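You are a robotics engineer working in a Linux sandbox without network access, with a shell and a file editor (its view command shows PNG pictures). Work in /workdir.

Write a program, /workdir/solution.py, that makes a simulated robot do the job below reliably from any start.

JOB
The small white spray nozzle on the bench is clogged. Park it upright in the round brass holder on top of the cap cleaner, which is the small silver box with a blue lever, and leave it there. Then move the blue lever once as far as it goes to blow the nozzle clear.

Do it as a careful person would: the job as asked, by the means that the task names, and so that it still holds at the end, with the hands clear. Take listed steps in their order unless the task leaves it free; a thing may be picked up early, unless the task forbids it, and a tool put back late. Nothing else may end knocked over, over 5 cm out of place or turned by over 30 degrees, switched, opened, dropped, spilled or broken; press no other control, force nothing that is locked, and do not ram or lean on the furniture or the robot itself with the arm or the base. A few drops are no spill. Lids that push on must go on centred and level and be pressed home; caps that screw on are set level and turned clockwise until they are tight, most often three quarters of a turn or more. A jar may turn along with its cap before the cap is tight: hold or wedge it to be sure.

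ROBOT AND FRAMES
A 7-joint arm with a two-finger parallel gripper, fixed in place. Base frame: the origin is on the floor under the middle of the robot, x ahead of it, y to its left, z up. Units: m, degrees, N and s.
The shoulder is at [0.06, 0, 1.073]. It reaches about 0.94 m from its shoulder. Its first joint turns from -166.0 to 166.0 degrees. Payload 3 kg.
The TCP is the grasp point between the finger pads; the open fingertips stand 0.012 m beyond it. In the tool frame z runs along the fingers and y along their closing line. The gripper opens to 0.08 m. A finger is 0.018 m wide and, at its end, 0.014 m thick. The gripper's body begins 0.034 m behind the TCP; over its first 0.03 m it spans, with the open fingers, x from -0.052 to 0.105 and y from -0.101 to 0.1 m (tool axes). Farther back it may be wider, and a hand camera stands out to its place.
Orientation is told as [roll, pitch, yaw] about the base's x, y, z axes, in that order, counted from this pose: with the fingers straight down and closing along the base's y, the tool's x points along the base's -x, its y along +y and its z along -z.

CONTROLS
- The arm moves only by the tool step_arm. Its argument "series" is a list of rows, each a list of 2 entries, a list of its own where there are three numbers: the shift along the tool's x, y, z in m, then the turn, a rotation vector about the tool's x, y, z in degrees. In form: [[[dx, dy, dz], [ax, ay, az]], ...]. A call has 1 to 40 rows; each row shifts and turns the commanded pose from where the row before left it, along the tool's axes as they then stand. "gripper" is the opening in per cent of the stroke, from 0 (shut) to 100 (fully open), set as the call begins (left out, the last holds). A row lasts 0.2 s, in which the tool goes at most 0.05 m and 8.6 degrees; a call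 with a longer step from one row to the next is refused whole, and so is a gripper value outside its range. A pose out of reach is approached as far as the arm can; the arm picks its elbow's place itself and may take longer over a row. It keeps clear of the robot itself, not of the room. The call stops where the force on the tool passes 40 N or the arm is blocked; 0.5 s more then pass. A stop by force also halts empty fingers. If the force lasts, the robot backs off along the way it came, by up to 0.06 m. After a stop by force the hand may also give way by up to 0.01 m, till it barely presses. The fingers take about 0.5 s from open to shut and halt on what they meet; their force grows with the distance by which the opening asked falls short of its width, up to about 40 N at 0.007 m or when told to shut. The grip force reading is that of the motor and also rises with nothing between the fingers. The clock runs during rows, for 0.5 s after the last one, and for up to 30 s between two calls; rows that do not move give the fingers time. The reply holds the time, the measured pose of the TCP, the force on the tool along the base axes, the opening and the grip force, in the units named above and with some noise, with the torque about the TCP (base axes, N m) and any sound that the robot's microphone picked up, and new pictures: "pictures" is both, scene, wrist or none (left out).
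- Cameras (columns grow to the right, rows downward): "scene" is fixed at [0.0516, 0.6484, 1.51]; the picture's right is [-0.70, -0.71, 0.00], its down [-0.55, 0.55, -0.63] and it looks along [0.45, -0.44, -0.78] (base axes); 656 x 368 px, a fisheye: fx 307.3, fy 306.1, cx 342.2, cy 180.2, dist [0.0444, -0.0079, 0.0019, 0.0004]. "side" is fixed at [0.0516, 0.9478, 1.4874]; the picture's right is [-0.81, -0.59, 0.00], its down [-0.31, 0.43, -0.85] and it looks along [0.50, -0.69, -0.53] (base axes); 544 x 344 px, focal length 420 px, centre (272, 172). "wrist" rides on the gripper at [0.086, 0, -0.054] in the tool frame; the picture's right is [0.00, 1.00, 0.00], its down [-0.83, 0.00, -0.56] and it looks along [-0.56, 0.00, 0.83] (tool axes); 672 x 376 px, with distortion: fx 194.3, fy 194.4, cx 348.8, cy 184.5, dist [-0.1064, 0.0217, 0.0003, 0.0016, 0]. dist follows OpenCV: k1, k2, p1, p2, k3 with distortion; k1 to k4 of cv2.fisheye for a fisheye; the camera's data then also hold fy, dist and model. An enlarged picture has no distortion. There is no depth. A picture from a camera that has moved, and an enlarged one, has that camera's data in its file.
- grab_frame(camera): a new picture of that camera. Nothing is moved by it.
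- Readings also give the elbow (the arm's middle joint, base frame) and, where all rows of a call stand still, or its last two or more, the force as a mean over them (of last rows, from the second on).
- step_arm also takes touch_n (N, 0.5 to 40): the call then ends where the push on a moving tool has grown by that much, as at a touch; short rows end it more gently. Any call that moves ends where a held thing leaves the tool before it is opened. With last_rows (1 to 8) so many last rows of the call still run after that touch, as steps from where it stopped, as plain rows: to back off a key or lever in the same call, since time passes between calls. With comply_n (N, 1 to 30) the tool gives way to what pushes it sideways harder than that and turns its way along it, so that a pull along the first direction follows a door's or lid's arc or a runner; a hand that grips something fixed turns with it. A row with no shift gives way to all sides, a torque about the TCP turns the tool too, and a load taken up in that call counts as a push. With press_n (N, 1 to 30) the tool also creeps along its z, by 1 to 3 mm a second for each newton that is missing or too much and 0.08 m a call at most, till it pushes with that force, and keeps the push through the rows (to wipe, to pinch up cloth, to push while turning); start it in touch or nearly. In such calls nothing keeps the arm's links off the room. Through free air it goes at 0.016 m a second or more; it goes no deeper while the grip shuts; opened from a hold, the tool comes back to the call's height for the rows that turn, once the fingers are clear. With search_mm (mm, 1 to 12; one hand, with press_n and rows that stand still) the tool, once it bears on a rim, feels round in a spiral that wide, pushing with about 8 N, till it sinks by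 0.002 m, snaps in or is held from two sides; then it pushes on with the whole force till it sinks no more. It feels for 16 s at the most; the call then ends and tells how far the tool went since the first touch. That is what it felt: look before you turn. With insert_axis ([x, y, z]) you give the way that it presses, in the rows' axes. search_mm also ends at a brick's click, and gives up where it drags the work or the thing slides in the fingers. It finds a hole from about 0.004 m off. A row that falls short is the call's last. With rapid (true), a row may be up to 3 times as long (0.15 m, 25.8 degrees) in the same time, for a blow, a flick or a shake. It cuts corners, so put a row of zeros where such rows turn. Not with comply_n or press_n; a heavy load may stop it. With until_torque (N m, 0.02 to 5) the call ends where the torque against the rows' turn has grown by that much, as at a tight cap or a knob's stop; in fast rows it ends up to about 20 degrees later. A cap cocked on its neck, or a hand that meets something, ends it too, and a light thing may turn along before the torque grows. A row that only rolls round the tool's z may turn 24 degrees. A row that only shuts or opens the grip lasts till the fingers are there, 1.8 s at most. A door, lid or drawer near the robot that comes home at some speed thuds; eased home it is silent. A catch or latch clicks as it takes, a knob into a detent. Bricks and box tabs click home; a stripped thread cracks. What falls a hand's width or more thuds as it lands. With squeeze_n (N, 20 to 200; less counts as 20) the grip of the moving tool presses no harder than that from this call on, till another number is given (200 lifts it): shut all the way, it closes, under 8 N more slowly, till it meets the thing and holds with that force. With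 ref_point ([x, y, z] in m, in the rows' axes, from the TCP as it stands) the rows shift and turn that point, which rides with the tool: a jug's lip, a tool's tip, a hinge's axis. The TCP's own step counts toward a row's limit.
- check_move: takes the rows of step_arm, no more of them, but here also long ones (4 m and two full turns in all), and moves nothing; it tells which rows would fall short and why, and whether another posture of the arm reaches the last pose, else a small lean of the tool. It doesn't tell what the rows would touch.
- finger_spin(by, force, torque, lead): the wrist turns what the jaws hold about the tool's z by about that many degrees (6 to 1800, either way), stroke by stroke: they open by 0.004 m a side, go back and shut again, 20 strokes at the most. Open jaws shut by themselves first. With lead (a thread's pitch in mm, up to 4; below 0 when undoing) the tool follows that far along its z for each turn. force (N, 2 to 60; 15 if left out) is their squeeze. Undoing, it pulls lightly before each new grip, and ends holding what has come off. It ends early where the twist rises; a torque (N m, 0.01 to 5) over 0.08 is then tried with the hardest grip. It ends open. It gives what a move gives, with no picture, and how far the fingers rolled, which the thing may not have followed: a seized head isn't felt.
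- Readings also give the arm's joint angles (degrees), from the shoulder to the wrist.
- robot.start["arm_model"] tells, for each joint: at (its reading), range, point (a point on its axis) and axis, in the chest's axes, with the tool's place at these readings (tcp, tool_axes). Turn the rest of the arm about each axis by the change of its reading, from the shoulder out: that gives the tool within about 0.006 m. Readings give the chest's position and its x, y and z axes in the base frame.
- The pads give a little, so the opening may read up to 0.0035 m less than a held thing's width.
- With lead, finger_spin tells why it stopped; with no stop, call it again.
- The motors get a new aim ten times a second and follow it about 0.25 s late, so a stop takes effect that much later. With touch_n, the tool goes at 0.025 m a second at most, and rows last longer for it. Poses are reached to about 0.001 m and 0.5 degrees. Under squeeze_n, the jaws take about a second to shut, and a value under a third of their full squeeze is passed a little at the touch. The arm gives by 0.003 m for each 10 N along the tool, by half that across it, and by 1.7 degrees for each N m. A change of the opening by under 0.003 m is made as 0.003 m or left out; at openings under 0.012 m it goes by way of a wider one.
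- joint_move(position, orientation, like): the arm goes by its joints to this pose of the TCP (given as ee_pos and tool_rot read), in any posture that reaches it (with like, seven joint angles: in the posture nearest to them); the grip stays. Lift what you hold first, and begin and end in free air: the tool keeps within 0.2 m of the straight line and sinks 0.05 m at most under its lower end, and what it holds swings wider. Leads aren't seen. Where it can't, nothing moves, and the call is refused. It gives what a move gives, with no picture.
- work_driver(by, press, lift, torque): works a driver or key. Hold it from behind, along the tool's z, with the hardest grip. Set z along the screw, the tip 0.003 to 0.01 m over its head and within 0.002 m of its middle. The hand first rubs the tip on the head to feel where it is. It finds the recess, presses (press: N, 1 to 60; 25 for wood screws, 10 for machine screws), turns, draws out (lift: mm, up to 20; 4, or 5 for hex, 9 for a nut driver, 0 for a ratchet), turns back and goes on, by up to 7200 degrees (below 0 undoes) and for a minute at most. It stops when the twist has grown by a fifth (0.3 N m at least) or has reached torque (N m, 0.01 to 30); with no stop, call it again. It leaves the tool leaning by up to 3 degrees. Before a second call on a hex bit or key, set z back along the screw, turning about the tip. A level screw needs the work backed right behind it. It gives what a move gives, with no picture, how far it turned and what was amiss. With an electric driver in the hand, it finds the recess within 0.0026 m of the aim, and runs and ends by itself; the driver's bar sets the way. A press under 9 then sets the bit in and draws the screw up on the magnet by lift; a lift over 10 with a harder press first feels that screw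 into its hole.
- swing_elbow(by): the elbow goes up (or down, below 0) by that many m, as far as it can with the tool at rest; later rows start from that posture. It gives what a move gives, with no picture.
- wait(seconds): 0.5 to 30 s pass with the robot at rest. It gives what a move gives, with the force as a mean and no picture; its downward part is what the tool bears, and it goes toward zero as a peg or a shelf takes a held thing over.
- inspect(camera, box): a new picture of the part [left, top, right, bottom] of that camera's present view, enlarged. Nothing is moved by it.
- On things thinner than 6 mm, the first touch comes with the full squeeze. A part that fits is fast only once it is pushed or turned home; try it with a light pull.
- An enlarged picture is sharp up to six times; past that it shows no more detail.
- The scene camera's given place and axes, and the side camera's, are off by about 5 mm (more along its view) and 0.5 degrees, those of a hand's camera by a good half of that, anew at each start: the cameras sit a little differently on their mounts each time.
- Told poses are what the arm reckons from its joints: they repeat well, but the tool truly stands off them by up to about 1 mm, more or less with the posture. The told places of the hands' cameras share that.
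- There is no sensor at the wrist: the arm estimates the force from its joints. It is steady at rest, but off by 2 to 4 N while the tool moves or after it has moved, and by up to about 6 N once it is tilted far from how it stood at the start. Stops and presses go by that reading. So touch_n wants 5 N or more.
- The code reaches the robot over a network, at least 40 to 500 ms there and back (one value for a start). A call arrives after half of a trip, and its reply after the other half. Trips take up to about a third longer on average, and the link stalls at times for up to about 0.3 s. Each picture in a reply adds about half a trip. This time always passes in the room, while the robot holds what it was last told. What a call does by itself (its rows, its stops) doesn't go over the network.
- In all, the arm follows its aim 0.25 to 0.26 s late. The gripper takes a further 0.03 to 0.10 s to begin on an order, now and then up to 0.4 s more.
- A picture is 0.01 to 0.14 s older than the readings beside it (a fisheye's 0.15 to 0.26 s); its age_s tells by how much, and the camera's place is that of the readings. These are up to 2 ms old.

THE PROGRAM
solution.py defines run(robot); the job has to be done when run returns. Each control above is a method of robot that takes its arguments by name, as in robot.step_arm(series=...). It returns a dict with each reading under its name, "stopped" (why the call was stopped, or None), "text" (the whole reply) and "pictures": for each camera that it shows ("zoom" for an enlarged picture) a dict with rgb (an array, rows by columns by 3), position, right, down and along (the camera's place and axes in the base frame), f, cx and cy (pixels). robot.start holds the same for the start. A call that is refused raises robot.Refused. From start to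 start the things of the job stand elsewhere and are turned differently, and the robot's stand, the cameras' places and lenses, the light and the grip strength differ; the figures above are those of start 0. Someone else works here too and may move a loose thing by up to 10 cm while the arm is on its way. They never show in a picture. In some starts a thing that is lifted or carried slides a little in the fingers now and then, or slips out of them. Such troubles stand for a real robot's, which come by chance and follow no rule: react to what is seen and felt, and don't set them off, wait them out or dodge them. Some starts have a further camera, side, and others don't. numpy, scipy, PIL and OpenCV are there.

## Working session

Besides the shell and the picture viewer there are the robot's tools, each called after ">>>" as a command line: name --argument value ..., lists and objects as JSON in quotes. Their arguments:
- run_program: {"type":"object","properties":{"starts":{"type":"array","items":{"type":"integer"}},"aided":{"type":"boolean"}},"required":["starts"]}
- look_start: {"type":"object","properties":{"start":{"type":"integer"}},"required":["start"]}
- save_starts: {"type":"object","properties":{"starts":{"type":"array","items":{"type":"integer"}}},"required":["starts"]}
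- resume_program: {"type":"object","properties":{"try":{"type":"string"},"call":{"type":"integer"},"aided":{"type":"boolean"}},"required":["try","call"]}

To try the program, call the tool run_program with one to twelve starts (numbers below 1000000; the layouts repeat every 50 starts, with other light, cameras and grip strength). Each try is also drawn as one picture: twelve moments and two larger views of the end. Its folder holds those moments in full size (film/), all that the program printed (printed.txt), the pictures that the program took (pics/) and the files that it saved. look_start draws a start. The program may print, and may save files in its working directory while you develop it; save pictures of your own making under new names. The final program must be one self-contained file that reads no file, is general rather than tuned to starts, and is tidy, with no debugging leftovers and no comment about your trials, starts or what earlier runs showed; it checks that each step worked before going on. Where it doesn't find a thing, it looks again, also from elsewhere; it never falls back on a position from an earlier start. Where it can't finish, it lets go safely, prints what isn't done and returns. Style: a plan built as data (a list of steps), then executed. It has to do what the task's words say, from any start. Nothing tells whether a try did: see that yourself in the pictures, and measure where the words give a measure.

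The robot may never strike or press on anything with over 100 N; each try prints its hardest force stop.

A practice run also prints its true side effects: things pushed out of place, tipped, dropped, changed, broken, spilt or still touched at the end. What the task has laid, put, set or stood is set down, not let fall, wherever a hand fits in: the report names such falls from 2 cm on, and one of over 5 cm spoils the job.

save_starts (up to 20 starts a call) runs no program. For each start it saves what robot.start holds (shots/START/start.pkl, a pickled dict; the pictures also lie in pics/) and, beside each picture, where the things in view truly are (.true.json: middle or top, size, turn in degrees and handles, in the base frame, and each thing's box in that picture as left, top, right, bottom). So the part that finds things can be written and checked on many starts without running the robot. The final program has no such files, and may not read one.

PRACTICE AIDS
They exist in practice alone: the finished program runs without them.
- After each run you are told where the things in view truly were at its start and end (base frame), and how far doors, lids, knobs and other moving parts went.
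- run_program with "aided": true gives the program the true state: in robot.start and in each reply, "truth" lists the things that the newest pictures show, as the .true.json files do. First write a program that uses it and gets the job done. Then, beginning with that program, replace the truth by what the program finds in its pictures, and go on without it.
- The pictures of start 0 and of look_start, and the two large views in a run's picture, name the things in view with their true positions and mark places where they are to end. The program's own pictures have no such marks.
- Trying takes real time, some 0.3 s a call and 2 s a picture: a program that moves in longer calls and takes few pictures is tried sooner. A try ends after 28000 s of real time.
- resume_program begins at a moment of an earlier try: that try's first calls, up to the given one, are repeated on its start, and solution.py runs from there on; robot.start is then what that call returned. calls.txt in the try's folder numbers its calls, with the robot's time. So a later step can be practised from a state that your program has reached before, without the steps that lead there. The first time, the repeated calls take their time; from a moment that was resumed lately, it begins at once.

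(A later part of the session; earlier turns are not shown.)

```bash
cd /workdir && sed -n 820,1200p solution.py
```

```text
                return False
        return True

    def forearm(self, poses):
        """About where the wrist and the near end of the forearm lie at these poses."""
        along, flange = tool_axes(poses)[..., 2], flanges(poses)
        back = unit(self.shoulder + 0.25 * UP - flange)
        left = unit(np.cross(along, back))
        wrist = flange + 0.088 * np.cross(left, along)
        return np.stack([wrist, wrist + 0.07 * left, wrist + 0.13 * back + 0.04 * left], -2)

    def neutral(self, pose):
        """A pose in the middle of the arm's reach, on the way to this one."""
        return np.r_[self.shoulder + 0.42 * heading(bearing(pose[:3] - self.shoulder)) + 0.12 * UP, pose[3], 0]

    def reaches(self, *poses):
        return self.can_follow([self.home, self.neutral(poses[0]), *poses], self.home_joints)

    def rows(self, poses):
        """The robot's rows that take the tool from where it is through these poses."""
        places, axes = np.vstack([self.pose, poses])[:, :3], [self.axes, *tool_axes(poses)]
        return [[(shift @ before).tolist(), Rotation.from_matrix(before.T @ after).as_rotvec(degrees=True).tolist()]
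                for shift, before, after in zip(np.diff(places, axis=0), axes, axes[1:])]

    def confirms(self, path):
        """Whether the robot itself expects to keep to this path."""
        return "fall short" not in self.robot.check_move(series=self.rows(spread(path, 0.2, 45)[1:41]))["text"]

    def follow(self, waypoints, step=0.04, **options):
        """Go through the waypoints and come to rest. Returns why the arm stopped short, or None."""
        poses = spread([self.pose, *waypoints], step)[1:]
        for first in range(0, len(poses), 38):
            part = poses[first:first + 38]
            passed = np.vstack([self.pose, part])
            reply = self.robot.step_arm(series=self.rows(part) + [STILL] * 2, pictures="none", **options)
            reached = int(np.argmin(np.linalg.norm(passed[:, :3] - reply["ee_pos"], axis=1)
                                    + 0.1 * np.linalg.norm(tool_axes(passed) - told_axes(reply), axis=(1, 2))))
            self.note(reply, passed[reached, 3])
            self.trail += list(passed[:reached])
            if reply["stopped"] or effort(self.pose - part[-1]) > 0.012:
                return (reply["stopped"] or TOO_FAR).split(";")[0]
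        return None

    def go(self, waypoints, step=0.04, **options):
        stopped = self.follow(waypoints, step, **options)
        if stopped:
            raise (OutOfReach if stopped == TOO_FAR else Trouble)(stopped)

    def settle(self, pose):
        """Go the last few millimetres to a pose."""
        for _ in range(3):
            if np.linalg.norm(self.pose[:3] - pose[:3]) > 0.0005:
                self.go([pose], 0.004)

    def back_off(self, length):
        """Go back by this much along the way that the arm came."""
        way = []
        while self.trail and effort(self.pose - (way or [self.pose])[-1]) < length:
            way.append(self.trail.pop())
        trail, self.trail = self.trail, []
        self.follow(way, 0.01)
        self.trail = trail

    def raise_elbow(self):
        """Bring the elbow back up where it has sunk to one side."""
        elbow, wrist = self.forward(self.joints)[2][[3, 5]] - self.shoulder
        line = unit(wrist)
        out = elbow - (elbow @ line) * line
        sunk = np.linalg.norm(out) * np.hypot(*line[:2]) - out[2]
        if sunk > 0.03:
            self.note(self.robot.swing_elbow(by=float(sunk)), self.pose[3])

    def jump(self, pose):
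        """Go to a high pose by the joints, into the plainest posture there. Returns whether a way was found."""
        radial = bearing(pose[:3] - self.shoulder)
        like = np.array([radial, 0, 0, np.degrees(self.joints[3]), 0, 60, wrap(radial + 225 - pose[3]) - 45])
        turn = Rotation.from_matrix(tool_axes(pose) @ LEVEL_HAND).as_euler("xyz", degrees=True)
        try:
            reply = self.robot.joint_move(position=pose[:3].tolist(), orientation=turn.tolist(), like=like.tolist())
        except self.robot.Refused:
            return False
        self.note(reply, pose[3])
        return True

    def is_twisted(self, beyond=75):
        return abs(self.joints[2]) > np.radians(beyond) or abs(self.joints[4]) > np.radians(130)

    def untwist(self, beyond=75):
        """High over the bench: turn the upper arm and the wrist back where they have wound themselves up."""
        if self.is_twisted(beyond):
            self.jump(self.pose)

    def lookout(self, radial, spin=120):
        """A pose at this bearing, as high as the arm began and well away from the robot's own stand."""
        offset = self.home[:3] - self.shoulder
        place = self.shoulder + max(np.hypot(*offset[:2]), 0.42) * heading(radial) + offset[2] * UP
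        return np.r_[place, radial + spin, 0]

    def come_round(self):
        """Where the arm is caught behind the pole on its stand, back away and come forward over the shoulder."""
        side = np.sign(self.pose[1])
        if self.pose[0] < self.shoulder[0] and not self.confirms([self.pose, self.lookout(90 * side)]):
            for radials in ((179, 165), (60, 45, 30)):
                any(self.jump(self.lookout(radial * side)) for radial in radials)
            self.home, self.home_joints = self.pose, self.joints

    def grip(self, gap, **options):
        reply = self.robot.step_arm(series=[STILL] * 7, gripper=100 * gap / STROKE, pictures="none", **options)
        self.note(reply, self.pose[3])

    def open(self, gap):
        if abs(self.gap - gap) > 0.003:
            self.grip(gap)

    def wide(self):
        return View(self.robot.grab_frame(camera="wrist")["pictures"]["wrist"], self.mount)

    def close(self, place, width):
        """An enlarged view that is about width (m) high at this place."""
        lens = View(dict(self.robot.start["pictures"]["wrist"], position=self.pose[:3] + self.axes @ CAMERA_EYE,
                         **dict(zip(("right", "down", "along"), CAMERA_AXES @ self.axes.T))), self.mount)
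        half = np.clip(0.5 * width * lens.scale(place), 32, 150) * lens.size / lens.size[1]
        pixel = np.clip(lens.project(place), half + 1, lens.size - half - 1)
        box = [int(v) for v in (*(pixel - half), *(pixel + half))]
        return View(self.robot.inspect(camera="wrist", box=box)["pictures"]["zoom"], self.mount)


# ---------------------------------------------------------------- ways over the bench

DIRECTIONS = np.vstack([UP, *(heading(np.arange(0, 360, 30)) * np.cos(slope) + UP * np.sin(slope)
                              for slope in np.radians((18, 42, 66)))])
EXITS = np.pad(np.vstack([length * DIRECTIONS for length in (0.03, 0.07, 0.13)]), ((0, 0), (0, 2)))

Way = namedtuple("Way", "cost room path")


def strain(room):
    """By how many times a way with so little room counts as longer."""
    return 3 * (np.maximum(0.025 - room, 0) / 0.01) ** 2 + 8000 * np.maximum(0.002 - room, 0)


class Planner:
    """Finds ways for the hand with this opening; with a load, low ones over open bench."""

    def __init__(self, arm, bench, gap, load=None):
        self.arm, self.bench, self.gap, self.load = arm, bench, gap, load
        self.random = np.random.default_rng(len(arm.trail))

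    def room(self, poses):
        return np.minimum(self.bench.room(poses, self.gap, self.load),
                          self.bench.distance(self.arm.forearm(poses)).min(-1) - 0.055)

    def rate(self, paths, count=10):
        """The cost of each path of waypoints, and the least room on it."""
        legs = np.diff(paths, axis=1)
        poses = paths[:, :-1, None] + legs[:, :, None] * np.linspace(0.5 / count, 1, count)[:, None]
        room, local = self.room(poses), self.bench.local(poses[..., :3])
        stretch = np.linalg.norm(flanges(poses) - self.arm.shoulder, axis=-1)
        ends = stretch[:, [0, -1], [0, -1]].max(1)[:, None, None]
        price = 1 + strain(room) + 200 * (np.maximum(stretch - np.maximum(ends, 0.7), 0) + np.maximum(0.3 - stretch, 0))
        price += 400 * np.maximum(0.04 - local[..., 2], 0)
        if self.load is not None:
            below = self.bench.distance(self.bench.world(local * (1, 1, 0)))
            price += (400 * local[..., 2] ** 2 + 40 * np.maximum(self.bench.front + 0.09 - local[..., 1], 0)
                      + 80 * np.maximum(0.025 - below, 0))
        return (price.mean(2) * effort(legs)).sum(1), room.min((1, 2))

    def exits(self, pose):
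        """Poses to which the hand can back out of this one, the best first, and the least room on the way to each."""
        costs, rooms = self.rate(np.stack(np.broadcast_arrays(pose, pose + EXITS), 1), 8)
        order = np.argsort(costs + 0.08 * strain(self.room(pose + EXITS)))
        return pose + EXITS[order], rooms[order]

    def drafts(self, start, goal):
        """First tries at a way: over the top at several heights, and with the turn made low at some spot."""
        ends = [(start, goal), *zip(self.exits(start)[0][:3], self.exits(goal)[0][:3])]
        floor, paths = self.bench.origin[2], []
        for first, last in ends:
            for height in (0, 0.07, 0.12, 0.18, 0.25, 0.32):
                tops = np.array([first, last])
                tops[:, 2] = np.maximum(tops[:, 2], floor + height)
                centre = tops.mean(0)
                for via in (centre, (centre + self.arm.neutral(centre)) / 2):
                    paths.append([start, first, tops[0], via, tops[1], last, goal])
        if self.load is not None:
            for (first, last), spot in product(ends[:2], start[:2] + lattice(*[np.linspace(-0.12, 0.12, 7)] * 2)):
                turn = [np.r_[spot, floor + 0.04, pose[3:]] for pose in (start, goal)]
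                paths.append([start, first, *turn, np.r_[(spot + last[:2]) / 2, last[2:]], last, goal])
        return np.array(paths)

    def way(self, goal):
        """Waypoints from where the arm is to the goal: the best draft that the arm can follow, improved by trial."""
        least = min(*self.room(np.array([self.arm.pose, goal])), 0.006) - 0.006

        def ranked(paths):
            costs, rooms = self.rate(paths)
            costs += 500 * np.maximum(least + 0.004 - rooms, 0)
            return sorted(map(Way, costs, rooms, paths), key=lambda way: way.cost)

        def is_easy(way):
            return self.arm.can_follow(way.path, self.arm.joints)

        drafts = ranked(self.drafts(self.arm.pose, goal))
        easy = list(islice(filter(is_easy, drafts), 3))
        improved = (easy or drafts)[:1]
        for size in np.geomspace(0.08, 0.008, 18):
            moved = self.random.random((24, 7, 1)) < np.r_[0, [0.4] * 5, 0][:, None]
            trials = ranked(improved[0].path + moved * size * self.random.normal(0, (1, 1, 1, 400, 150), (24, 1, 5)))
            better = [way for way in trials[:4] if way.cost < improved[0].cost]
            improved[:0] = islice(filter(is_easy, better) if easy else better, 1)
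        for way in improved[::4] + easy + drafts[::8]:
            if way.room >= least and self.arm.confirms(way.path):
                return way.path
        self.bench.snags.append(goal)
        raise OutOfReach("there is no free way")

    def climb(self, height):
        """Rise to this height by whatever short steps the robot can make while its joints are near their stops."""
        arm = self.arm
        for _ in range(25):
            steps = arm.pose + self.random.normal((0, 0, 0.015, 0, 0), (0.025, 0.025, 0.02, 12, 12), (90, 5))
            paths = np.stack(np.broadcast_arrays(arm.pose, steps[np.argsort(-steps[:, 2])]), 1)
            free = self.rate(paths)[1] > min(self.room(arm.pose[None])[0], 0.02) - 0.003
            for path in islice(filter(arm.confirms, paths[free]), 1):
                arm.follow(path[1:], 0.01, touch_n=12)
            if arm.pose[2] > height:
                return
        raise OutOfReach("the arm cannot rise")

    def travel(self, goal):
        """Go to the goal: briskly in the open, slowly and ready to stop at a touch where it is tight."""
        way = self.way(goal)
        tight = np.array([self.room(spread(leg, 0.01, 4)).min() < 0.013 for leg in zip(way, way[1:])])
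        for run in np.split(np.arange(len(tight)), 1 + np.flatnonzero(np.diff(tight))):
            if tight[run[0]]:
                stopped = self.arm.follow(way[run + 1], 0.005, touch_n=9)
            else:
                stopped = self.arm.follow(way[run + 1], 0.03 if self.load is None else 0.02)
            if stopped and self.load is not None and abs(self.arm.gap - self.gap) > 0.005:
                raise Trouble("the nozzle slipped out of the fingers")
            if stopped:
                self.bench.snags.append(self.arm.pose)
                self.arm.back_off(0.02)
                raise Trouble(stopped)


# ---------------------------------------------------------------- the job

SQUEEZE, HOVER, DRAG = 30, 0.012, 0.028
HAND_TILTS = np.array([-28, -20, -10, 0, 10, 18, 25, 30, 35, 40, 47])
SIDESTEPS = (0, 0.014, -0.014, 0.027, -0.027)
DOCK_AZIMUTH, DOCK_TILTS = 46, (33, 41)
SEAT, EASY_REACH = 0.0651, 0.63

Nozzle = namedtuple("Nozzle", "centre top")
Grasp = namedtuple("Grasp", "cost room pose gap moves")


def moves_left(rise):
    """The moves that a nozzle still needs once it is let go with its top rising by this much (the sine), and
    by how many degrees it falls over first."""
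    slope = np.degrees(np.arcsin(np.clip(rise, -1, 1)))
    return 2 - np.round(slope / 90), np.abs(slope - 90 * np.round(slope / 90))


def best_release(tops, most_fall=27):
    """For nozzles held with their tops along these tool directions: the tilt at which to set each down, and the
    moves it then needs, with a fraction added for the fall."""
    tilts = np.radians(HAND_TILTS)
    moves, fall = moves_left(tops[:, :1] * np.sin(tilts) - tops[:, 2:] * np.cos(tilts))
    moves = moves + fall / 60 + 9 * (fall > most_fall) + np.abs(HAND_TILTS - 15) / 1000
    return HAND_TILTS[np.argmin(moves, 1)], moves.min(1)


class Job:
    """What is known about the bench so far, and the steps of the job."""

    def __init__(self, robot):
        self.arm = Arm(robot)
        self.cleaner = self.bench = self.rim = None
        self.nozzle = self.last_seen = self.missed_at = self.grasp = self.load = None
        self.likely_top = UP
        self.views, self.spots, self.clutter, self.corners = [], [], [], []
        self.handled = self.parked = self.lever_moved = self.stop_felt = False

    def planner(self):
        return Planner(self.arm, self.bench, self.arm.gap, None if self.load is None else self.load.centre)

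    def over_cleaner(self, along, back, height, azimuth, tilt):
        """A pose in the cleaner's frame, drawn in where the wrist would be too far out."""
        place = placed(np.array([[along, back, height]]), self.cleaner)[0]
        radial = bearing(place - self.arm.shoulder)
        pose = np.r_[place, min(radial + wrap(self.cleaner[3] + 90 - radial) + azimuth - 90, radial + 355), tilt]
        wrist = (flanges(pose) - self.arm.shoulder) * (1, 1, 0)
        return shifted(pose, -wrist * max(1 - EASY_REACH / np.linalg.norm(wrist), 0))

    def swing_to(self, pose):
        """Go to a pose high over the bench, or as near as the arm can, round the robot rather than across it."""
        if self.bench is not None and self.arm.pose[2] < self.bench.origin[2] + 0.3:
            self.clear_hand()
        radial = bearing(self.arm.pose[:3] - self.arm.shoulder)
        share = np.linspace(0, 1, 6)[1:]
        way = self.arm.pose + share[:, None] * (pose - self.arm.pose)
        radii = np.linalg.norm((np.array([self.arm.pose[:3], pose[:3]]) - self.arm.shoulder)[:, :2], axis=1)
        arc = heading(radial + share * (bearing(pose[:3] - self.arm.shoulder) - radial))
        way[:, :2] = (self.arm.shoulder + np.interp(share, (0, 1), radii)[:, None] * arc)[:, :2]
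        with suppress(OutOfReach):
            self.arm.go(way)
        self.arm.untwist()

    # ------------------------------------------------------------ getting to know the bench

    def find_cleaner(self):
        """Look round from high up, swinging farther each time, till the cleaner is in sight."""
        arm = self.arm
        arm.come_round()
        for radial in np.clip(bearing(arm.home[:3] - arm.shoulder) + (0, 40, 80, -40, -80), -90, 90):
            views = []
            for spin in (120, 180, 240):
                self.swing_to(arm.lookout(radial, spin))
                arm.open(STROKE)
                views.append(arm.wide().picture)
            arm.mount = np.r_[camera_shift(views, arm.gap)[0], 0, 0, 0]
            self.cleaner, match = spot_cleaner([View(picture, arm.mount) for picture in views])
            if match > 0.3:
                self.swing_to(self.over_cleaner(0, -0.17, 0.32, 270, 0))
                views = [arm.wide(), arm.close(self.cleaner[:3] + 0.04 * UP, 0.3)]
                fits = [fit_cleaner(views, guess + (0, 0, 0, turn), 0.01)
                        for guess in (self.cleaner, spot_cleaner(views[:1])[0]) for turn in (-6, 6)]
                self.cleaner, _, share = max(fits, key=lambda fit: fit[2])
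                if share > 0.5:
                    return
        raise Trouble("the cap cleaner is not in sight")

    def survey(self):
        """Wide views of the bench from above its front and its middle, and close views of the cleaner."""
        wide, close = [], []
        stations = [(along, -0.17, 0.32, 270, 0) for along in (0.33, 0.11, -0.11, -0.33)]
        stations += [(along, -0.03, 0.32, 450, 20) for along in (-0.27, -0.09, 0.09, 0.27)]
        for station in stations:
            self.swing_to(self.over_cleaner(*station))
            wide.append(self.arm.wide())
            if abs(station[0]) < 0.2:
                close.append(self.arm.close(self.cleaner[:3] + 0.04 * UP, 0.27))
        self.swing_to(self.over_cleaner(-0.03, -0.03, 0.32, 408, 30))
        with suppress(OutOfReach):
            self.arm.go([self.over_cleaner(-0.03, -0.03, 0.24, 408, 30)])
        return wide + [self.arm.wide()], close + [self.arm.close(self.cleaner[:3] + 0.04 * UP, 0.27)]

    def map_bench(self):
        """Measure the cleaner's pose, map the room over the bench and note where the nozzle may be."""
        wide, close = self.survey()
        self.cleaner, turn, share = fit_cleaner(close + wide, self.cleaner, 0.15)
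        if share < 0.5:
            raise Trouble("the cap cleaner's outline is unclear")
        self.arm.mount[3:] += turn
        self.views = [View(view.picture, self.arm.mount) for view in wide]
        self.bench = Bench(self.cleaner)
        self.bench.measure(self.views)
        self.clutter = list(self.bench.world(PLATE_BOLTS))
        spots = self.white_things(self.views)
        self.clutter += spots
        self.last_seen, self.spots = next(iter(spots), None), spots[1:4]

    def dock_pose(self, tilt, height):
        """The hand over the holder with its fingertips this high over the rim."""
        place = self.rim + (height + fingertip_drop(tilt)) * UP
        return np.r_[place, self.arm.unwrap(self.bench.yaw + DOCK_AZIMUTH, place), tilt]

    def seat(self):
        """The middle of a nozzle that stands in the holder."""
        return self.rim + (SEAT + NOZZLE_HALF - CUP_RIM) * UP

    def measure_holder(self):
        self.rim = self.bench.world(CUP_RIM * UP)
        pose = self.dock_pose(35, 0)
        self.arm.open(PICK_GAP)
        self.planner().travel(shifted(pose, -0.06 * tool_axes(pose)[:, 2]))
        rim, share = fit_cup(self.arm.close(self.rim, 0.06), self.rim)
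        if share < 0.6:
            raise Trouble("the holder's rim is unclear")
```

```bash
cd /workdir && sed -n 1200,1640p solution.py
```

```text
            raise Trouble("the holder's rim is unclear")
        self.rim = rim

    # ------------------------------------------------------------ finding the nozzle

    def white_things(self, views):
        """Places where the views show something small and white on the bench or on the cleaner, the likeliest
        first; what has been there before is less likely."""
        spots = []
        for level, low, high in ((0.011, (-0.62, self.bench.front - 0.01), (0.62, 0.35)),
                                 (HOUSING[1][2] + 0.011, HOUSING[0][:2], HOUSING[1][:2])):
            for place, score in white_spots(views, self.bench.origin[2] + level):
                if between(self.bench.local(place)[:2], low, high):
                    known = sum(np.linalg.norm(place - old) < 0.012 for old in self.clutter)
                    spots.append((score * 0.4 ** known, place))
        return [place for _, place in sorted(spots, key=lambda spot: -spot[0])]

    def look_at(self, place, wish, distances=(0.16, 0.21, 0.27, 0.33)):
        """Go where the camera has a clear view of the place; wish(rays) is what each line of sight costs."""
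        arm = self.arm
        options = lattice(np.arange(0, 360, 15), (-15, 0, 18, 35), distances)
        poses = np.c_[np.zeros((len(options), 3)), arm.unwrap(options[:, 0], place), options[:, 1]]
        rays = tool_axes(poses) @ CAMERA_AXES[2]
        eyes = place - rays * options[:, 2:]
        poses[:, :3] = eyes - tool_axes(poses) @ CAMERA_EYE
        costs = (3 * options[:, 2] + 0.7 * effort(poses - arm.pose) + 2 * ~self.bench.in_sight(eyes, place)
                 + 0.1 * strain(Planner(arm, self.bench, STROKE).room(poses) - 0.01) + wish(rays))
        for i in np.argsort(costs)[:300]:
            if arm.reaches(poses[i]):
                self.planner().travel(poses[i])
                return arm.raise_elbow()
        raise OutOfReach("the place cannot be seen from within reach")

    def in_holder(self):
        """The nozzle, if a close view from above shows it standing in the holder."""
        self.look_at(self.seat(), lambda rays: 8 + 8 * rays[:, 2])
        self.arm.open(PICK_GAP)
        centre = standing_in_cup(self.arm.close(self.seat(), 0.06), self.seat())
        return None if centre is None else Nozzle(centre, UP)

    def view_pair(self, place):
        """Close views of the place, one from above and one from a side."""
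        views = []

        def new_side(rays):
            slant = np.degrees(np.arccos(np.clip(rays @ unit(place - views[0].eye), -1, 1)))
            return 0.05 * np.maximum(42 - slant, 0) - 60 * np.minimum(self.bench.distance(place - 0.015 * rays), 0.012)

        for wish in (lambda rays: 1 + rays[:, 2], new_side):
            self.look_at(place, wish)
            self.arm.open(PICK_GAP)
            views.append(self.arm.close(place, 0.06))
        return views

    def examine(self, place, again=True):
        """The nozzle, if close views show it at this place. Where only its red outlet shows, look once more."""
        views = self.view_pair(place)
        centre, axis, match = max(find_pose(views, place), key=lambda fit: fit[2])
        outlets = find_outlet(views, centre, axis)
        red = max(outlet.match for outlet in outlets)
        if match + min(red / 2, 0.15) < 0.7 or abs(centre[2] - place[2]) > 0.014:
            return self.examine(np.r_[centre[:2], place[2]], False) if again and red > 0.06 else None
        return Nozzle(centre, self.top_end(centre, axis, outlets, views[-1]))

    def top_end(self, centre, axis, outlets, view):
        """The way along its axis in which the nozzle's top points. Where it may have tumbled and the outlet leaves
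        doubt, look straight at the outlet, or at the side that has not been seen."""
        for _ in range(2):
            if self.handled and abs(outlets[0].match - outlets[1].match) < 0.2:
                best = max(outlets, key=lambda outlet: outlet.match)
                side = best.out if best.match > 0.03 else heading(bearing(centre - view.eye))
                self.look_at(centre, lambda rays: 2 + 2 * rays @ side)
                view = self.arm.close(centre, 0.04)
                seen = sighting(view, centre, axis, 0.004)
                outlets = find_outlet([view], centre if seen is None else seen, axis)
        return axis if outlets[0].match + 0.12 * axis @ self.likely_top >= outlets[1].match else -axis

    def suspects(self):
        """Places where the nozzle may be: where it was, near there, at other white spots, then all over the bench."""
        if self.last_seen is not None:
            yield self.last_seen
            yield from self.white_things(self.look_round(self.last_seen, 3))[:3]
        while self.spots:
            yield self.spots.pop(0)
        self.clear_hand()
        self.arm.open(STROKE)
        self.spots = self.white_things(self.survey()[0])[:8]
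        while self.spots:
            yield self.spots.pop(0)

    def look_round(self, place, count):
        """Wide views of this place and what is around it, from so many sides."""
        views = []

        def new_side(rays):
            return 1 + rays[:, 2] + sum(6 * np.maximum(rays @ view.axes[2] - 0.8, 0) for view in views)

        for _ in range(count):
            with suppress(OutOfReach):
                self.look_at(place, new_side, (0.33, 0.38))
                self.arm.open(STROKE)
                views.append(self.arm.wide())
        return views or [self.arm.wide()]

    def find_nozzle(self):
        """Look closely at one suspect place after another; the nozzle may also be in the holder already."""
        self.nozzle, self.parked = None, False
        if self.arm.is_twisted():
            self.clear_hand()
            self.arm.untwist(30)
        for place in self.suspects():
            if np.linalg.norm((place - self.rim)[:2]) < 0.04:
                self.nozzle = self.in_holder()
                self.parked = self.nozzle is not None
            with suppress(OutOfReach):
                self.nozzle = self.nozzle or self.examine(place)
            if self.nozzle:
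                self.spots, self.last_seen = [], self.nozzle.centre
                self.clutter = [old for old in self.clutter if np.linalg.norm(old - self.nozzle.centre) > 0.015]
                return self.bench.vacate(self.nozzle.centre)
            if place is not self.last_seen:
                self.clutter.append(place)
        raise Trouble("the nozzle is not in sight")

    # ------------------------------------------------------------ handling the nozzle

    def grasp_options(self, sidestep):
        """Poses at which the fingers stand on both sides of the nozzle, what each costs, and the moves it leaves."""
        centre, top = self.nozzle
        standing = abs(top[2]) > 0.7
        azimuths = np.arange(0, 360, 5) if standing else bearing(top) + lattice(range(0, 360, 90), (-8, 0, 8)).sum(1)
        azimuths, tilts, shifts = lattice(azimuths, HAND_TILTS, (-0.003, 0, 0.003)).T
        ahead = heading(azimuths)
        tips = CUP_RIM - SEAT - NOZZLE_HALF if standing else 0.002 - NOZZLE_RADIUS
        places = (centre + (tips + fingertip_drop(tilts))[:, None] * UP + sidestep * heading(azimuths + 90)
                  + (shifts + 0.003 * ahead @ top)[:, None] * ahead)
        poses = np.c_[places, self.arm.unwrap(azimuths, centre), tilts]
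        lean = np.abs(tilts - np.clip(tilts, *DOCK_TILTS))
        ready = top[2] > 0.7 and np.linalg.norm((centre - self.rim)[:2]) > CUP_RADIUS
        moves = np.where(ready & (lean < 9), lean / 20, best_release(top @ tool_axes(poses))[1])
        askew = 0 if standing else np.abs(np.sin(2 * np.radians(azimuths - bearing(top))))
        costs = (0.35 * moves + 40 * np.abs(shifts) + 0.1 * effort(poses - self.dock_pose(35, 0))
                 + 2 * abs(sidestep) ** 0.5 + 0.3 * askew)
        return poses, costs, moves.astype(int)

    def choose_grasp(self):
        """The grasp that leaves the fewest moves and has the most room. Where room is short the hand stands to one
        side, opened wider, and one finger slides the nozzle to the middle."""
        best = Grasp(np.inf, -np.inf, None, None, None)
        for sidestep in SIDESTEPS:
            planner = Planner(self.arm, self.bench, PICK_GAP + 2 * abs(sidestep))
            poses, costs, moves = self.grasp_options(sidestep)
            if costs.min() > best.cost:
                break
            rooms = np.minimum(planner.room(poses), planner.room(shifted(poses, HOVER * UP)))
            for i in np.argsort(costs + 0.06 * strain(rooms))[:400]:
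                if costs[i] + 0.06 * strain(rooms[i]) > best.cost or rooms[i] < -0.012:
                    break
                ways, least = planner.exits(shifted(poses[i], HOVER * UP))
                cost = costs[i] + 0.06 * strain(min(rooms[i], least[0]))
                if cost < best.cost and self.arm.reaches(ways[0], poses[i]):
                    best = Grasp(cost, rooms[i], poses[i], planner.gap, moves[i])
        return best

    def plan_grasp(self):
        """Choose the grasp; where it is tight, map that corner from more sides first."""
        grasp, centre = self.choose_grasp(), self.nozzle.centre
        if grasp.room < 0.015 and all(np.linalg.norm(centre - corner) > 0.04 for corner in self.corners):
            self.corners.append(centre)
            self.views += self.look_round(centre, 6)
            self.bench.measure(self.views)
            self.bench.vacate(centre)
            grasp = self.choose_grasp()
        return grasp

    def plan_drag(self, least):
        """The poses between which the shut fingertips, with at least this much room, can drag the nozzle to a more
        open place, or None."""
        arm, bench, centre = self.arm, self.bench, self.nozzle.centre
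        azimuths, directions, sides = lattice(range(0, 360, 10), range(0, 360, 20), (-0.007, 0, 0.007)).T
        places = centre + (NOZZLE_HALF + fingertip_drop(0)) * UP + sides[:, None] * heading(azimuths + 90)
        shifts = DRAG * heading(directions)
        drags = np.stack([np.c_[at, arm.unwrap(azimuths, centre), 0 * azimuths] for at in (places, places + shifts)], 1)
        rooms = Planner(arm, bench, 0).rate(shifted(drags, 0.004 * UP))[1]
        passes = bench.distance(centre + shifts[:, None] * np.array([[0.3], [0.6], [1]])).min(1)
        gains = np.minimum(bench.distance(centre + shifts), 0.05) - bench.distance(centre[None])
        on_bench = bench.local(centre + shifts)[:, 1] > bench.front + 0.03
        fair = on_bench & (rooms > least) & (passes > 0.005) & (gains > 0.008)
        costs = 0.01 * effort(drags[:, 0] - arm.pose) + 0.001 * strain(rooms) + 0.3 * np.abs(sides) - gains
        return next((drag for drag in drags[fair][np.argsort(costs[fair])] if arm.reaches(*drag)), None)

    def drag(self, first, last):
        """Bear lightly on top of the nozzle at the first pose and take it along toward the last."""
        arm, self.handled = self.arm, True
        arm.grip(0)
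        self.planner().travel(shifted(first, HOVER * UP))
        arm.settle(shifted(first, HOVER * UP))
        arm.follow([shifted(first, -0.003 * UP)], 0.0012, touch_n=6)
        pressed = shifted(arm.pose, -0.001 * UP)
        arm.follow([pressed, pressed + last - first], 0.003)
        arm.go([shifted(arm.pose, 2 * HOVER * UP)], 0.004)
        self.last_seen = self.nozzle.centre + 0.7 * (last - first)[:3]

    def check_place(self):
        """Where the nozzle is, as seen from right beside it. If it is hidden from here, the last measure stands."""
        centre, top = self.nozzle
        if not self.bench.in_sight(self.arm.pose[:3] + self.arm.axes @ CAMERA_EYE, centre):
            return centre
        seen = sighting(self.arm.close(centre, 0.04), centre, top, 0.004)
        if seen is None and (self.missed_at is None or np.linalg.norm(self.missed_at - centre) > 0.003):
            self.missed_at = centre
            raise Trouble("the nozzle is no longer where it was")
        return centre if seen is None else seen

    def take(self, grasp):
        """Close the fingers on the nozzle and lift it a little."""
        arm = self.arm
        arm.open(grasp.gap)
        self.planner().travel(shifted(grasp.pose, HOVER * UP))
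        centre = self.check_place()
        pose, self.handled = shifted(grasp.pose, (centre - self.nozzle.centre) * (1, 1, 0)), True
        arm.settle(shifted(pose, HOVER * UP))
        if arm.follow([pose], 0.002, touch_n=7) and arm.pose[2] > pose[2] + 0.004:
            self.bench.snags.append(arm.pose)
            arm.back_off(HOVER)
            raise Trouble("the hand met something on its way down")
        arm.grip(0, squeeze_n=SQUEEZE)
        if not self.holds():
            arm.grip(grasp.gap)
            arm.back_off(HOVER)
            raise Trouble("the fingers missed the nozzle")
        self.load = Nozzle((centre - arm.pose[:3]) @ arm.axes * (1, 0, 1), self.nozzle.top @ arm.axes)
        arm.go([shifted(arm.pose, HOVER * UP)], 0.004)
        self.check_load()

    def holds(self):
        return 0.011 < self.arm.gap < 0.016

    def check_load(self):
        """Look at how the nozzle sits in the fingers."""
        arm = self.arm
        if not self.holds():
            raise Trouble("the nozzle slipped out of the fingers")
        centre = arm.pose[:3] + arm.axes @ self.load.centre
        seen = sighting(arm.close(centre, 0.04), centre, arm.axes @ self.load.top, 0.003)
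        if seen is not None:
            self.load = Nozzle((seen - arm.pose[:3]) @ arm.axes, self.load.top)

    def release(self, place):
        """Open the fingers, and note where and how the nozzle is likely to be now."""
        self.arm.grip(PICK_GAP)
        self.last_seen, self.likely_top = place, self.arm.axes @ self.load.top
        self.load = self.nozzle = None

    def lower_and_release(self, pose, slack):
        """Lower the nozzle from above this pose till it touches, within slack of it, then let go and rise."""
        arm = self.arm
        arm.follow([shifted(pose, -0.004 * UP)], 0.0012, touch_n=6)
        if not self.holds():
            raise Trouble("the nozzle slipped out of the fingers")
        if arm.pose[2] > pose[2] + slack:
            arm.go([shifted(arm.pose, 0.006 * UP)], 0.003)
            return False
        self.release(arm.pose[:3] + arm.axes @ self.load.centre)
        arm.go([shifted(arm.pose, 0.016 * UP)], 0.004)
        return True

    def can_stand_up(self, release):
        """Whether the held nozzle, let go at this pose to lie there, can be taken again so as to stand it up."""
        azimuths = self.arm.unwrap(bearing(tool_axes(release) @ self.load.top) + np.array([0, 180]), release)
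        poses = np.c_[np.tile(release[:3], (2, 1)), azimuths, HAND_TILTS[[0, -1]]]
        return any(map(self.arm.reaches, poses[self.bench.room(shifted(poses, 0.004 * UP), PICK_GAP) > 0.02]))

    def set_down(self):
        """Set the nozzle down on an open part of the bench, turned as far toward upright as the hand can."""
        arm, bench, planner = self.arm, self.bench, self.planner()
        tilt = best_release(self.load.top[None], 34)[0][0]
        axes = tool_axes(np.array([0, 0, 0, 0, tilt], float))
        rise = abs(axes[2] @ self.load.top)
        depth = NOZZLE_HALF * rise + 0.0065 * np.sqrt(max(1 - rise ** 2, 0)) - axes[2] @ self.load.centre
        cells = bench.cells[::4, ::4][ndimage.binary_erosion(bench.bare, iterations=3)[::4, ::4]]
        places = bench.world(cells + max(depth, fingertip_drop(tilt)) * UP)
        ready = self.dock_pose(35, 0) + np.pad(bench.world(cells + 0.006 * UP) - self.rim, ((0, 0), (0, 2)))
        costs = (np.linalg.norm(places - arm.pose[:3], axis=1) + np.linalg.norm(places - self.rim, axis=1)
                 + 12 * np.maximum(bench.front + 0.085 - cells[:, 1], 0) + 3 * np.maximum(cells[:, 1], 0)
                 + 12 * np.maximum(0.08 - bench.distance(places), 0) + 0.1 * strain(bench.room(ready, PICK_GAP)))
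        index = lattice(np.argsort(costs)[:30], range(0, 360, 20))
        spots = index[:, 0].astype(int)
        poses = np.c_[places[spots], arm.unwrap(index[:, 1], arm.pose), np.full(len(spots), tilt)]
        low_ways = np.stack(np.broadcast_arrays(arm.pose, shifted(poses, HOVER * UP)), 1)
        order = np.argsort(costs[spots] + 0.5 * effort(poses - arm.pose) + 0.05 * strain(planner.room(poses))
                           + 0.5 * np.minimum(planner.rate(low_ways)[0], 1.5))
        handy = (pose for pose in poses[order[:400]] if rise > 0.7 or self.can_stand_up(pose))
        for pose in chain(handy, poses[order[:150]]):
            if arm.reaches(pose):
                planner.travel(shifted(pose, HOVER * UP))
                self.lower_and_release(pose, 2 * HOVER)
                return
        raise Trouble("there is no open place for the nozzle")

    def present_nozzle(self):
        """Move and turn the nozzle till it stands where the hand can take it straight to the holder."""
        for _ in range(7):
            self.grasp = self.plan_grasp()
            drag = self.plan_drag(max(self.grasp.room - 0.003, -0.004)) if self.grasp.room < 0.006 else None
            if drag is not None:
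                self.drag(*drag)
            elif self.grasp.pose is None:
                raise Trouble("the hand has no room at the nozzle")
            elif self.grasp.moves > 0:
                self.take(self.grasp)
                self.set_down()
            else:
                return
            self.find_nozzle()
        raise Trouble("the nozzle does not stand free")

    def pick_up(self):
        self.take(self.grasp)

    def park(self):
        """Carry the nozzle to the holder and lower it in; where it meets the rim, try a little to each side."""
        tilt = np.clip(self.arm.pose[4], *DOCK_TILTS)

        def seated():
            pose = self.dock_pose(tilt, 0)
            shift = self.seat() - pose[:3] - tool_axes(pose) @ self.load.centre
            return shifted(pose, np.maximum(shift, (-1, -1, 0)))

        self.planner().travel(shifted(seated(), HOVER * UP))
        for nudge in (np.zeros(3), *ring(np.zeros(3), UP, 0.0025, 4)):
            self.check_load()
            self.arm.settle(shifted(seated(), nudge + 0.009 * UP))
            if self.lower_and_release(shifted(seated(), nudge), 0.0035):
                return
        raise Trouble("the nozzle does not go into the holder")

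    def check_parked(self):
        self.parked = self.in_holder() is not None
        if not self.parked:
            raise Trouble("the nozzle does not stand in the holder")

    # ------------------------------------------------------------ the lever

    def at_lever(self, angle):
        """The pose at which the shut fingertips bear on the back of the lever's grip at this angle."""
        local = PIVOT + 0.115 * lever_line(angle) + 0.013 * lever_line(angle - 90) + (0, 0.008, 0.011)
        place = self.bench.world(local)
        return np.r_[place, self.arm.unwrap(self.bench.yaw + 270, place), 0]

    def work_lever(self):
        """Push the lever along its arc with the shut fingers till its stop is felt, then ease it back."""
        arm, end = self.arm, LEVER_REST + LEVER_TRAVEL
        arm.grip(0)
        self.planner().travel(shifted(self.at_lever(LEVER_REST - 10), 0.03 * UP))
        arm.settle(self.at_lever(LEVER_REST - 10))
        self.lever_moved = True
        arm.follow([self.at_lever(angle) for angle in np.arange(LEVER_REST - 8, end - 7, 2)], 0.005, touch_n=25)
        arm.follow([self.at_lever(angle) for angle in np.arange(end - 7, end + 9, 0.8)], 0.005, touch_n=12)
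        angles = np.arange(LEVER_REST - 10, end + 10, 0.25)
        angle = angles[np.argmin([effort(self.at_lever(angle) - arm.pose) for angle in angles])]
        for _ in range(6):
            arm.follow([arm.pose + self.at_lever(angle + 1.1) - self.at_lever(angle)], 0.0005)
            if np.dot(arm.robot.wait(seconds=1)["wrist_force"], lever_line(angle - 90) @ self.bench.axes) > 11:
                self.stop_felt = abs(angle - end) < 6
                break
        arm.follow([self.at_lever(angle) for angle in np.arange(angle, LEVER_REST - 14, -2)], 0.005)
        arm.go([shifted(arm.pose, 0.04 * UP)], 0.02)

    def clear_hand(self):
        try:
            self.planner().travel(self.over_cleaner(0, -0.17, 0.32, 270, 0))
        except OutOfReach:
            self.planner().climb(self.bench.origin[2] + 0.3)
        self.arm.untwist()

    # ------------------------------------------------------------ when a step has failed

    def let_go(self):
        """Leave the hand empty and open: set a held nozzle down, and note where one that fell may be."""
        arm = self.arm
        if self.load is not None:
            arm.grip(0, squeeze_n=SQUEEZE)
            if self.holds():
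                return self.set_down()
            over_housing = between(self.bench.local(arm.pose[:3])[:2], HOUSING[0][:2], HOUSING[1][:2])
            self.release(np.r_[arm.pose[:2], self.bench.origin[2] + NOZZLE_HALF + over_housing * HOUSING[1][2]])


# ---------------------------------------------------------------- the plan

Step = namedtuple("Step", "aim action tries after_failure needless", defaults=[None])

PLAN = [
    Step("find the cap cleaner", Job.find_cleaner, 3, Job.find_cleaner),
    Step("map the bench", Job.map_bench, 3, Job.find_cleaner),
    Step("measure the holder", Job.measure_holder, 4, Job.map_bench),
    Step("find the nozzle", Job.find_nozzle, 5, Job.find_nozzle),
    Step("stand the nozzle where it can be taken", Job.present_nozzle, 12, Job.find_nozzle, lambda job: job.parked),
    Step("pick up the nozzle", Job.pick_up, 12, Job.find_nozzle, lambda job: job.parked),
    Step("park the nozzle in the holder", Job.park, 12, Job.find_nozzle, lambda job: job.parked),
    Step("see that the nozzle stands in the holder", Job.check_parked, 5, Job.find_nozzle),
    Step("move the lever once to its stop", Job.work_lever, 4, Job.work_lever, lambda job: job.lever_moved),
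    Step("see that the nozzle has stayed in the holder", Job.check_parked, 3, Job.find_nozzle),
    Step("take the hand clear", Job.clear_hand, 3, Job.clear_hand),
]


def attempt(robot, job, aim, action):
    try:
        action(job)
    except (Trouble, robot.Refused, ValueError, cv2.error) as trouble:
        print(f"Could not {aim}: {trouble}.")
        return False
    return True


def run(robot):
    job, index, tries_left = Job(robot), 0, [step.tries for step in PLAN]
    while index < len(PLAN) and min(tries_left) > 0:
        step = PLAN[index]
        if (step.needless and step.needless(job)) or attempt(robot, job, step.aim, step.action):
            index += 1
            continue
        tries_left[index] -= 1
        index = [other.action for other in PLAN].index(step.after_failure)
        any(attempt(robot, job, "let go safely", Job.let_go) for _ in range(3))
    if index < len(PLAN):
        if job.bench is not None:
            attempt(robot, job, "take the hand clear", Job.clear_hand)
        print("Not done: " + "; ".join(step.aim for step in PLAN[index:]) + ".")
    elif job.stop_felt:
        print("The nozzle stands in the holder and the lever has been moved once to its stop.")
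    else:
        print("The nozzle stands in the holder. Not done: the lever was moved once, but its stop was not felt.")
```

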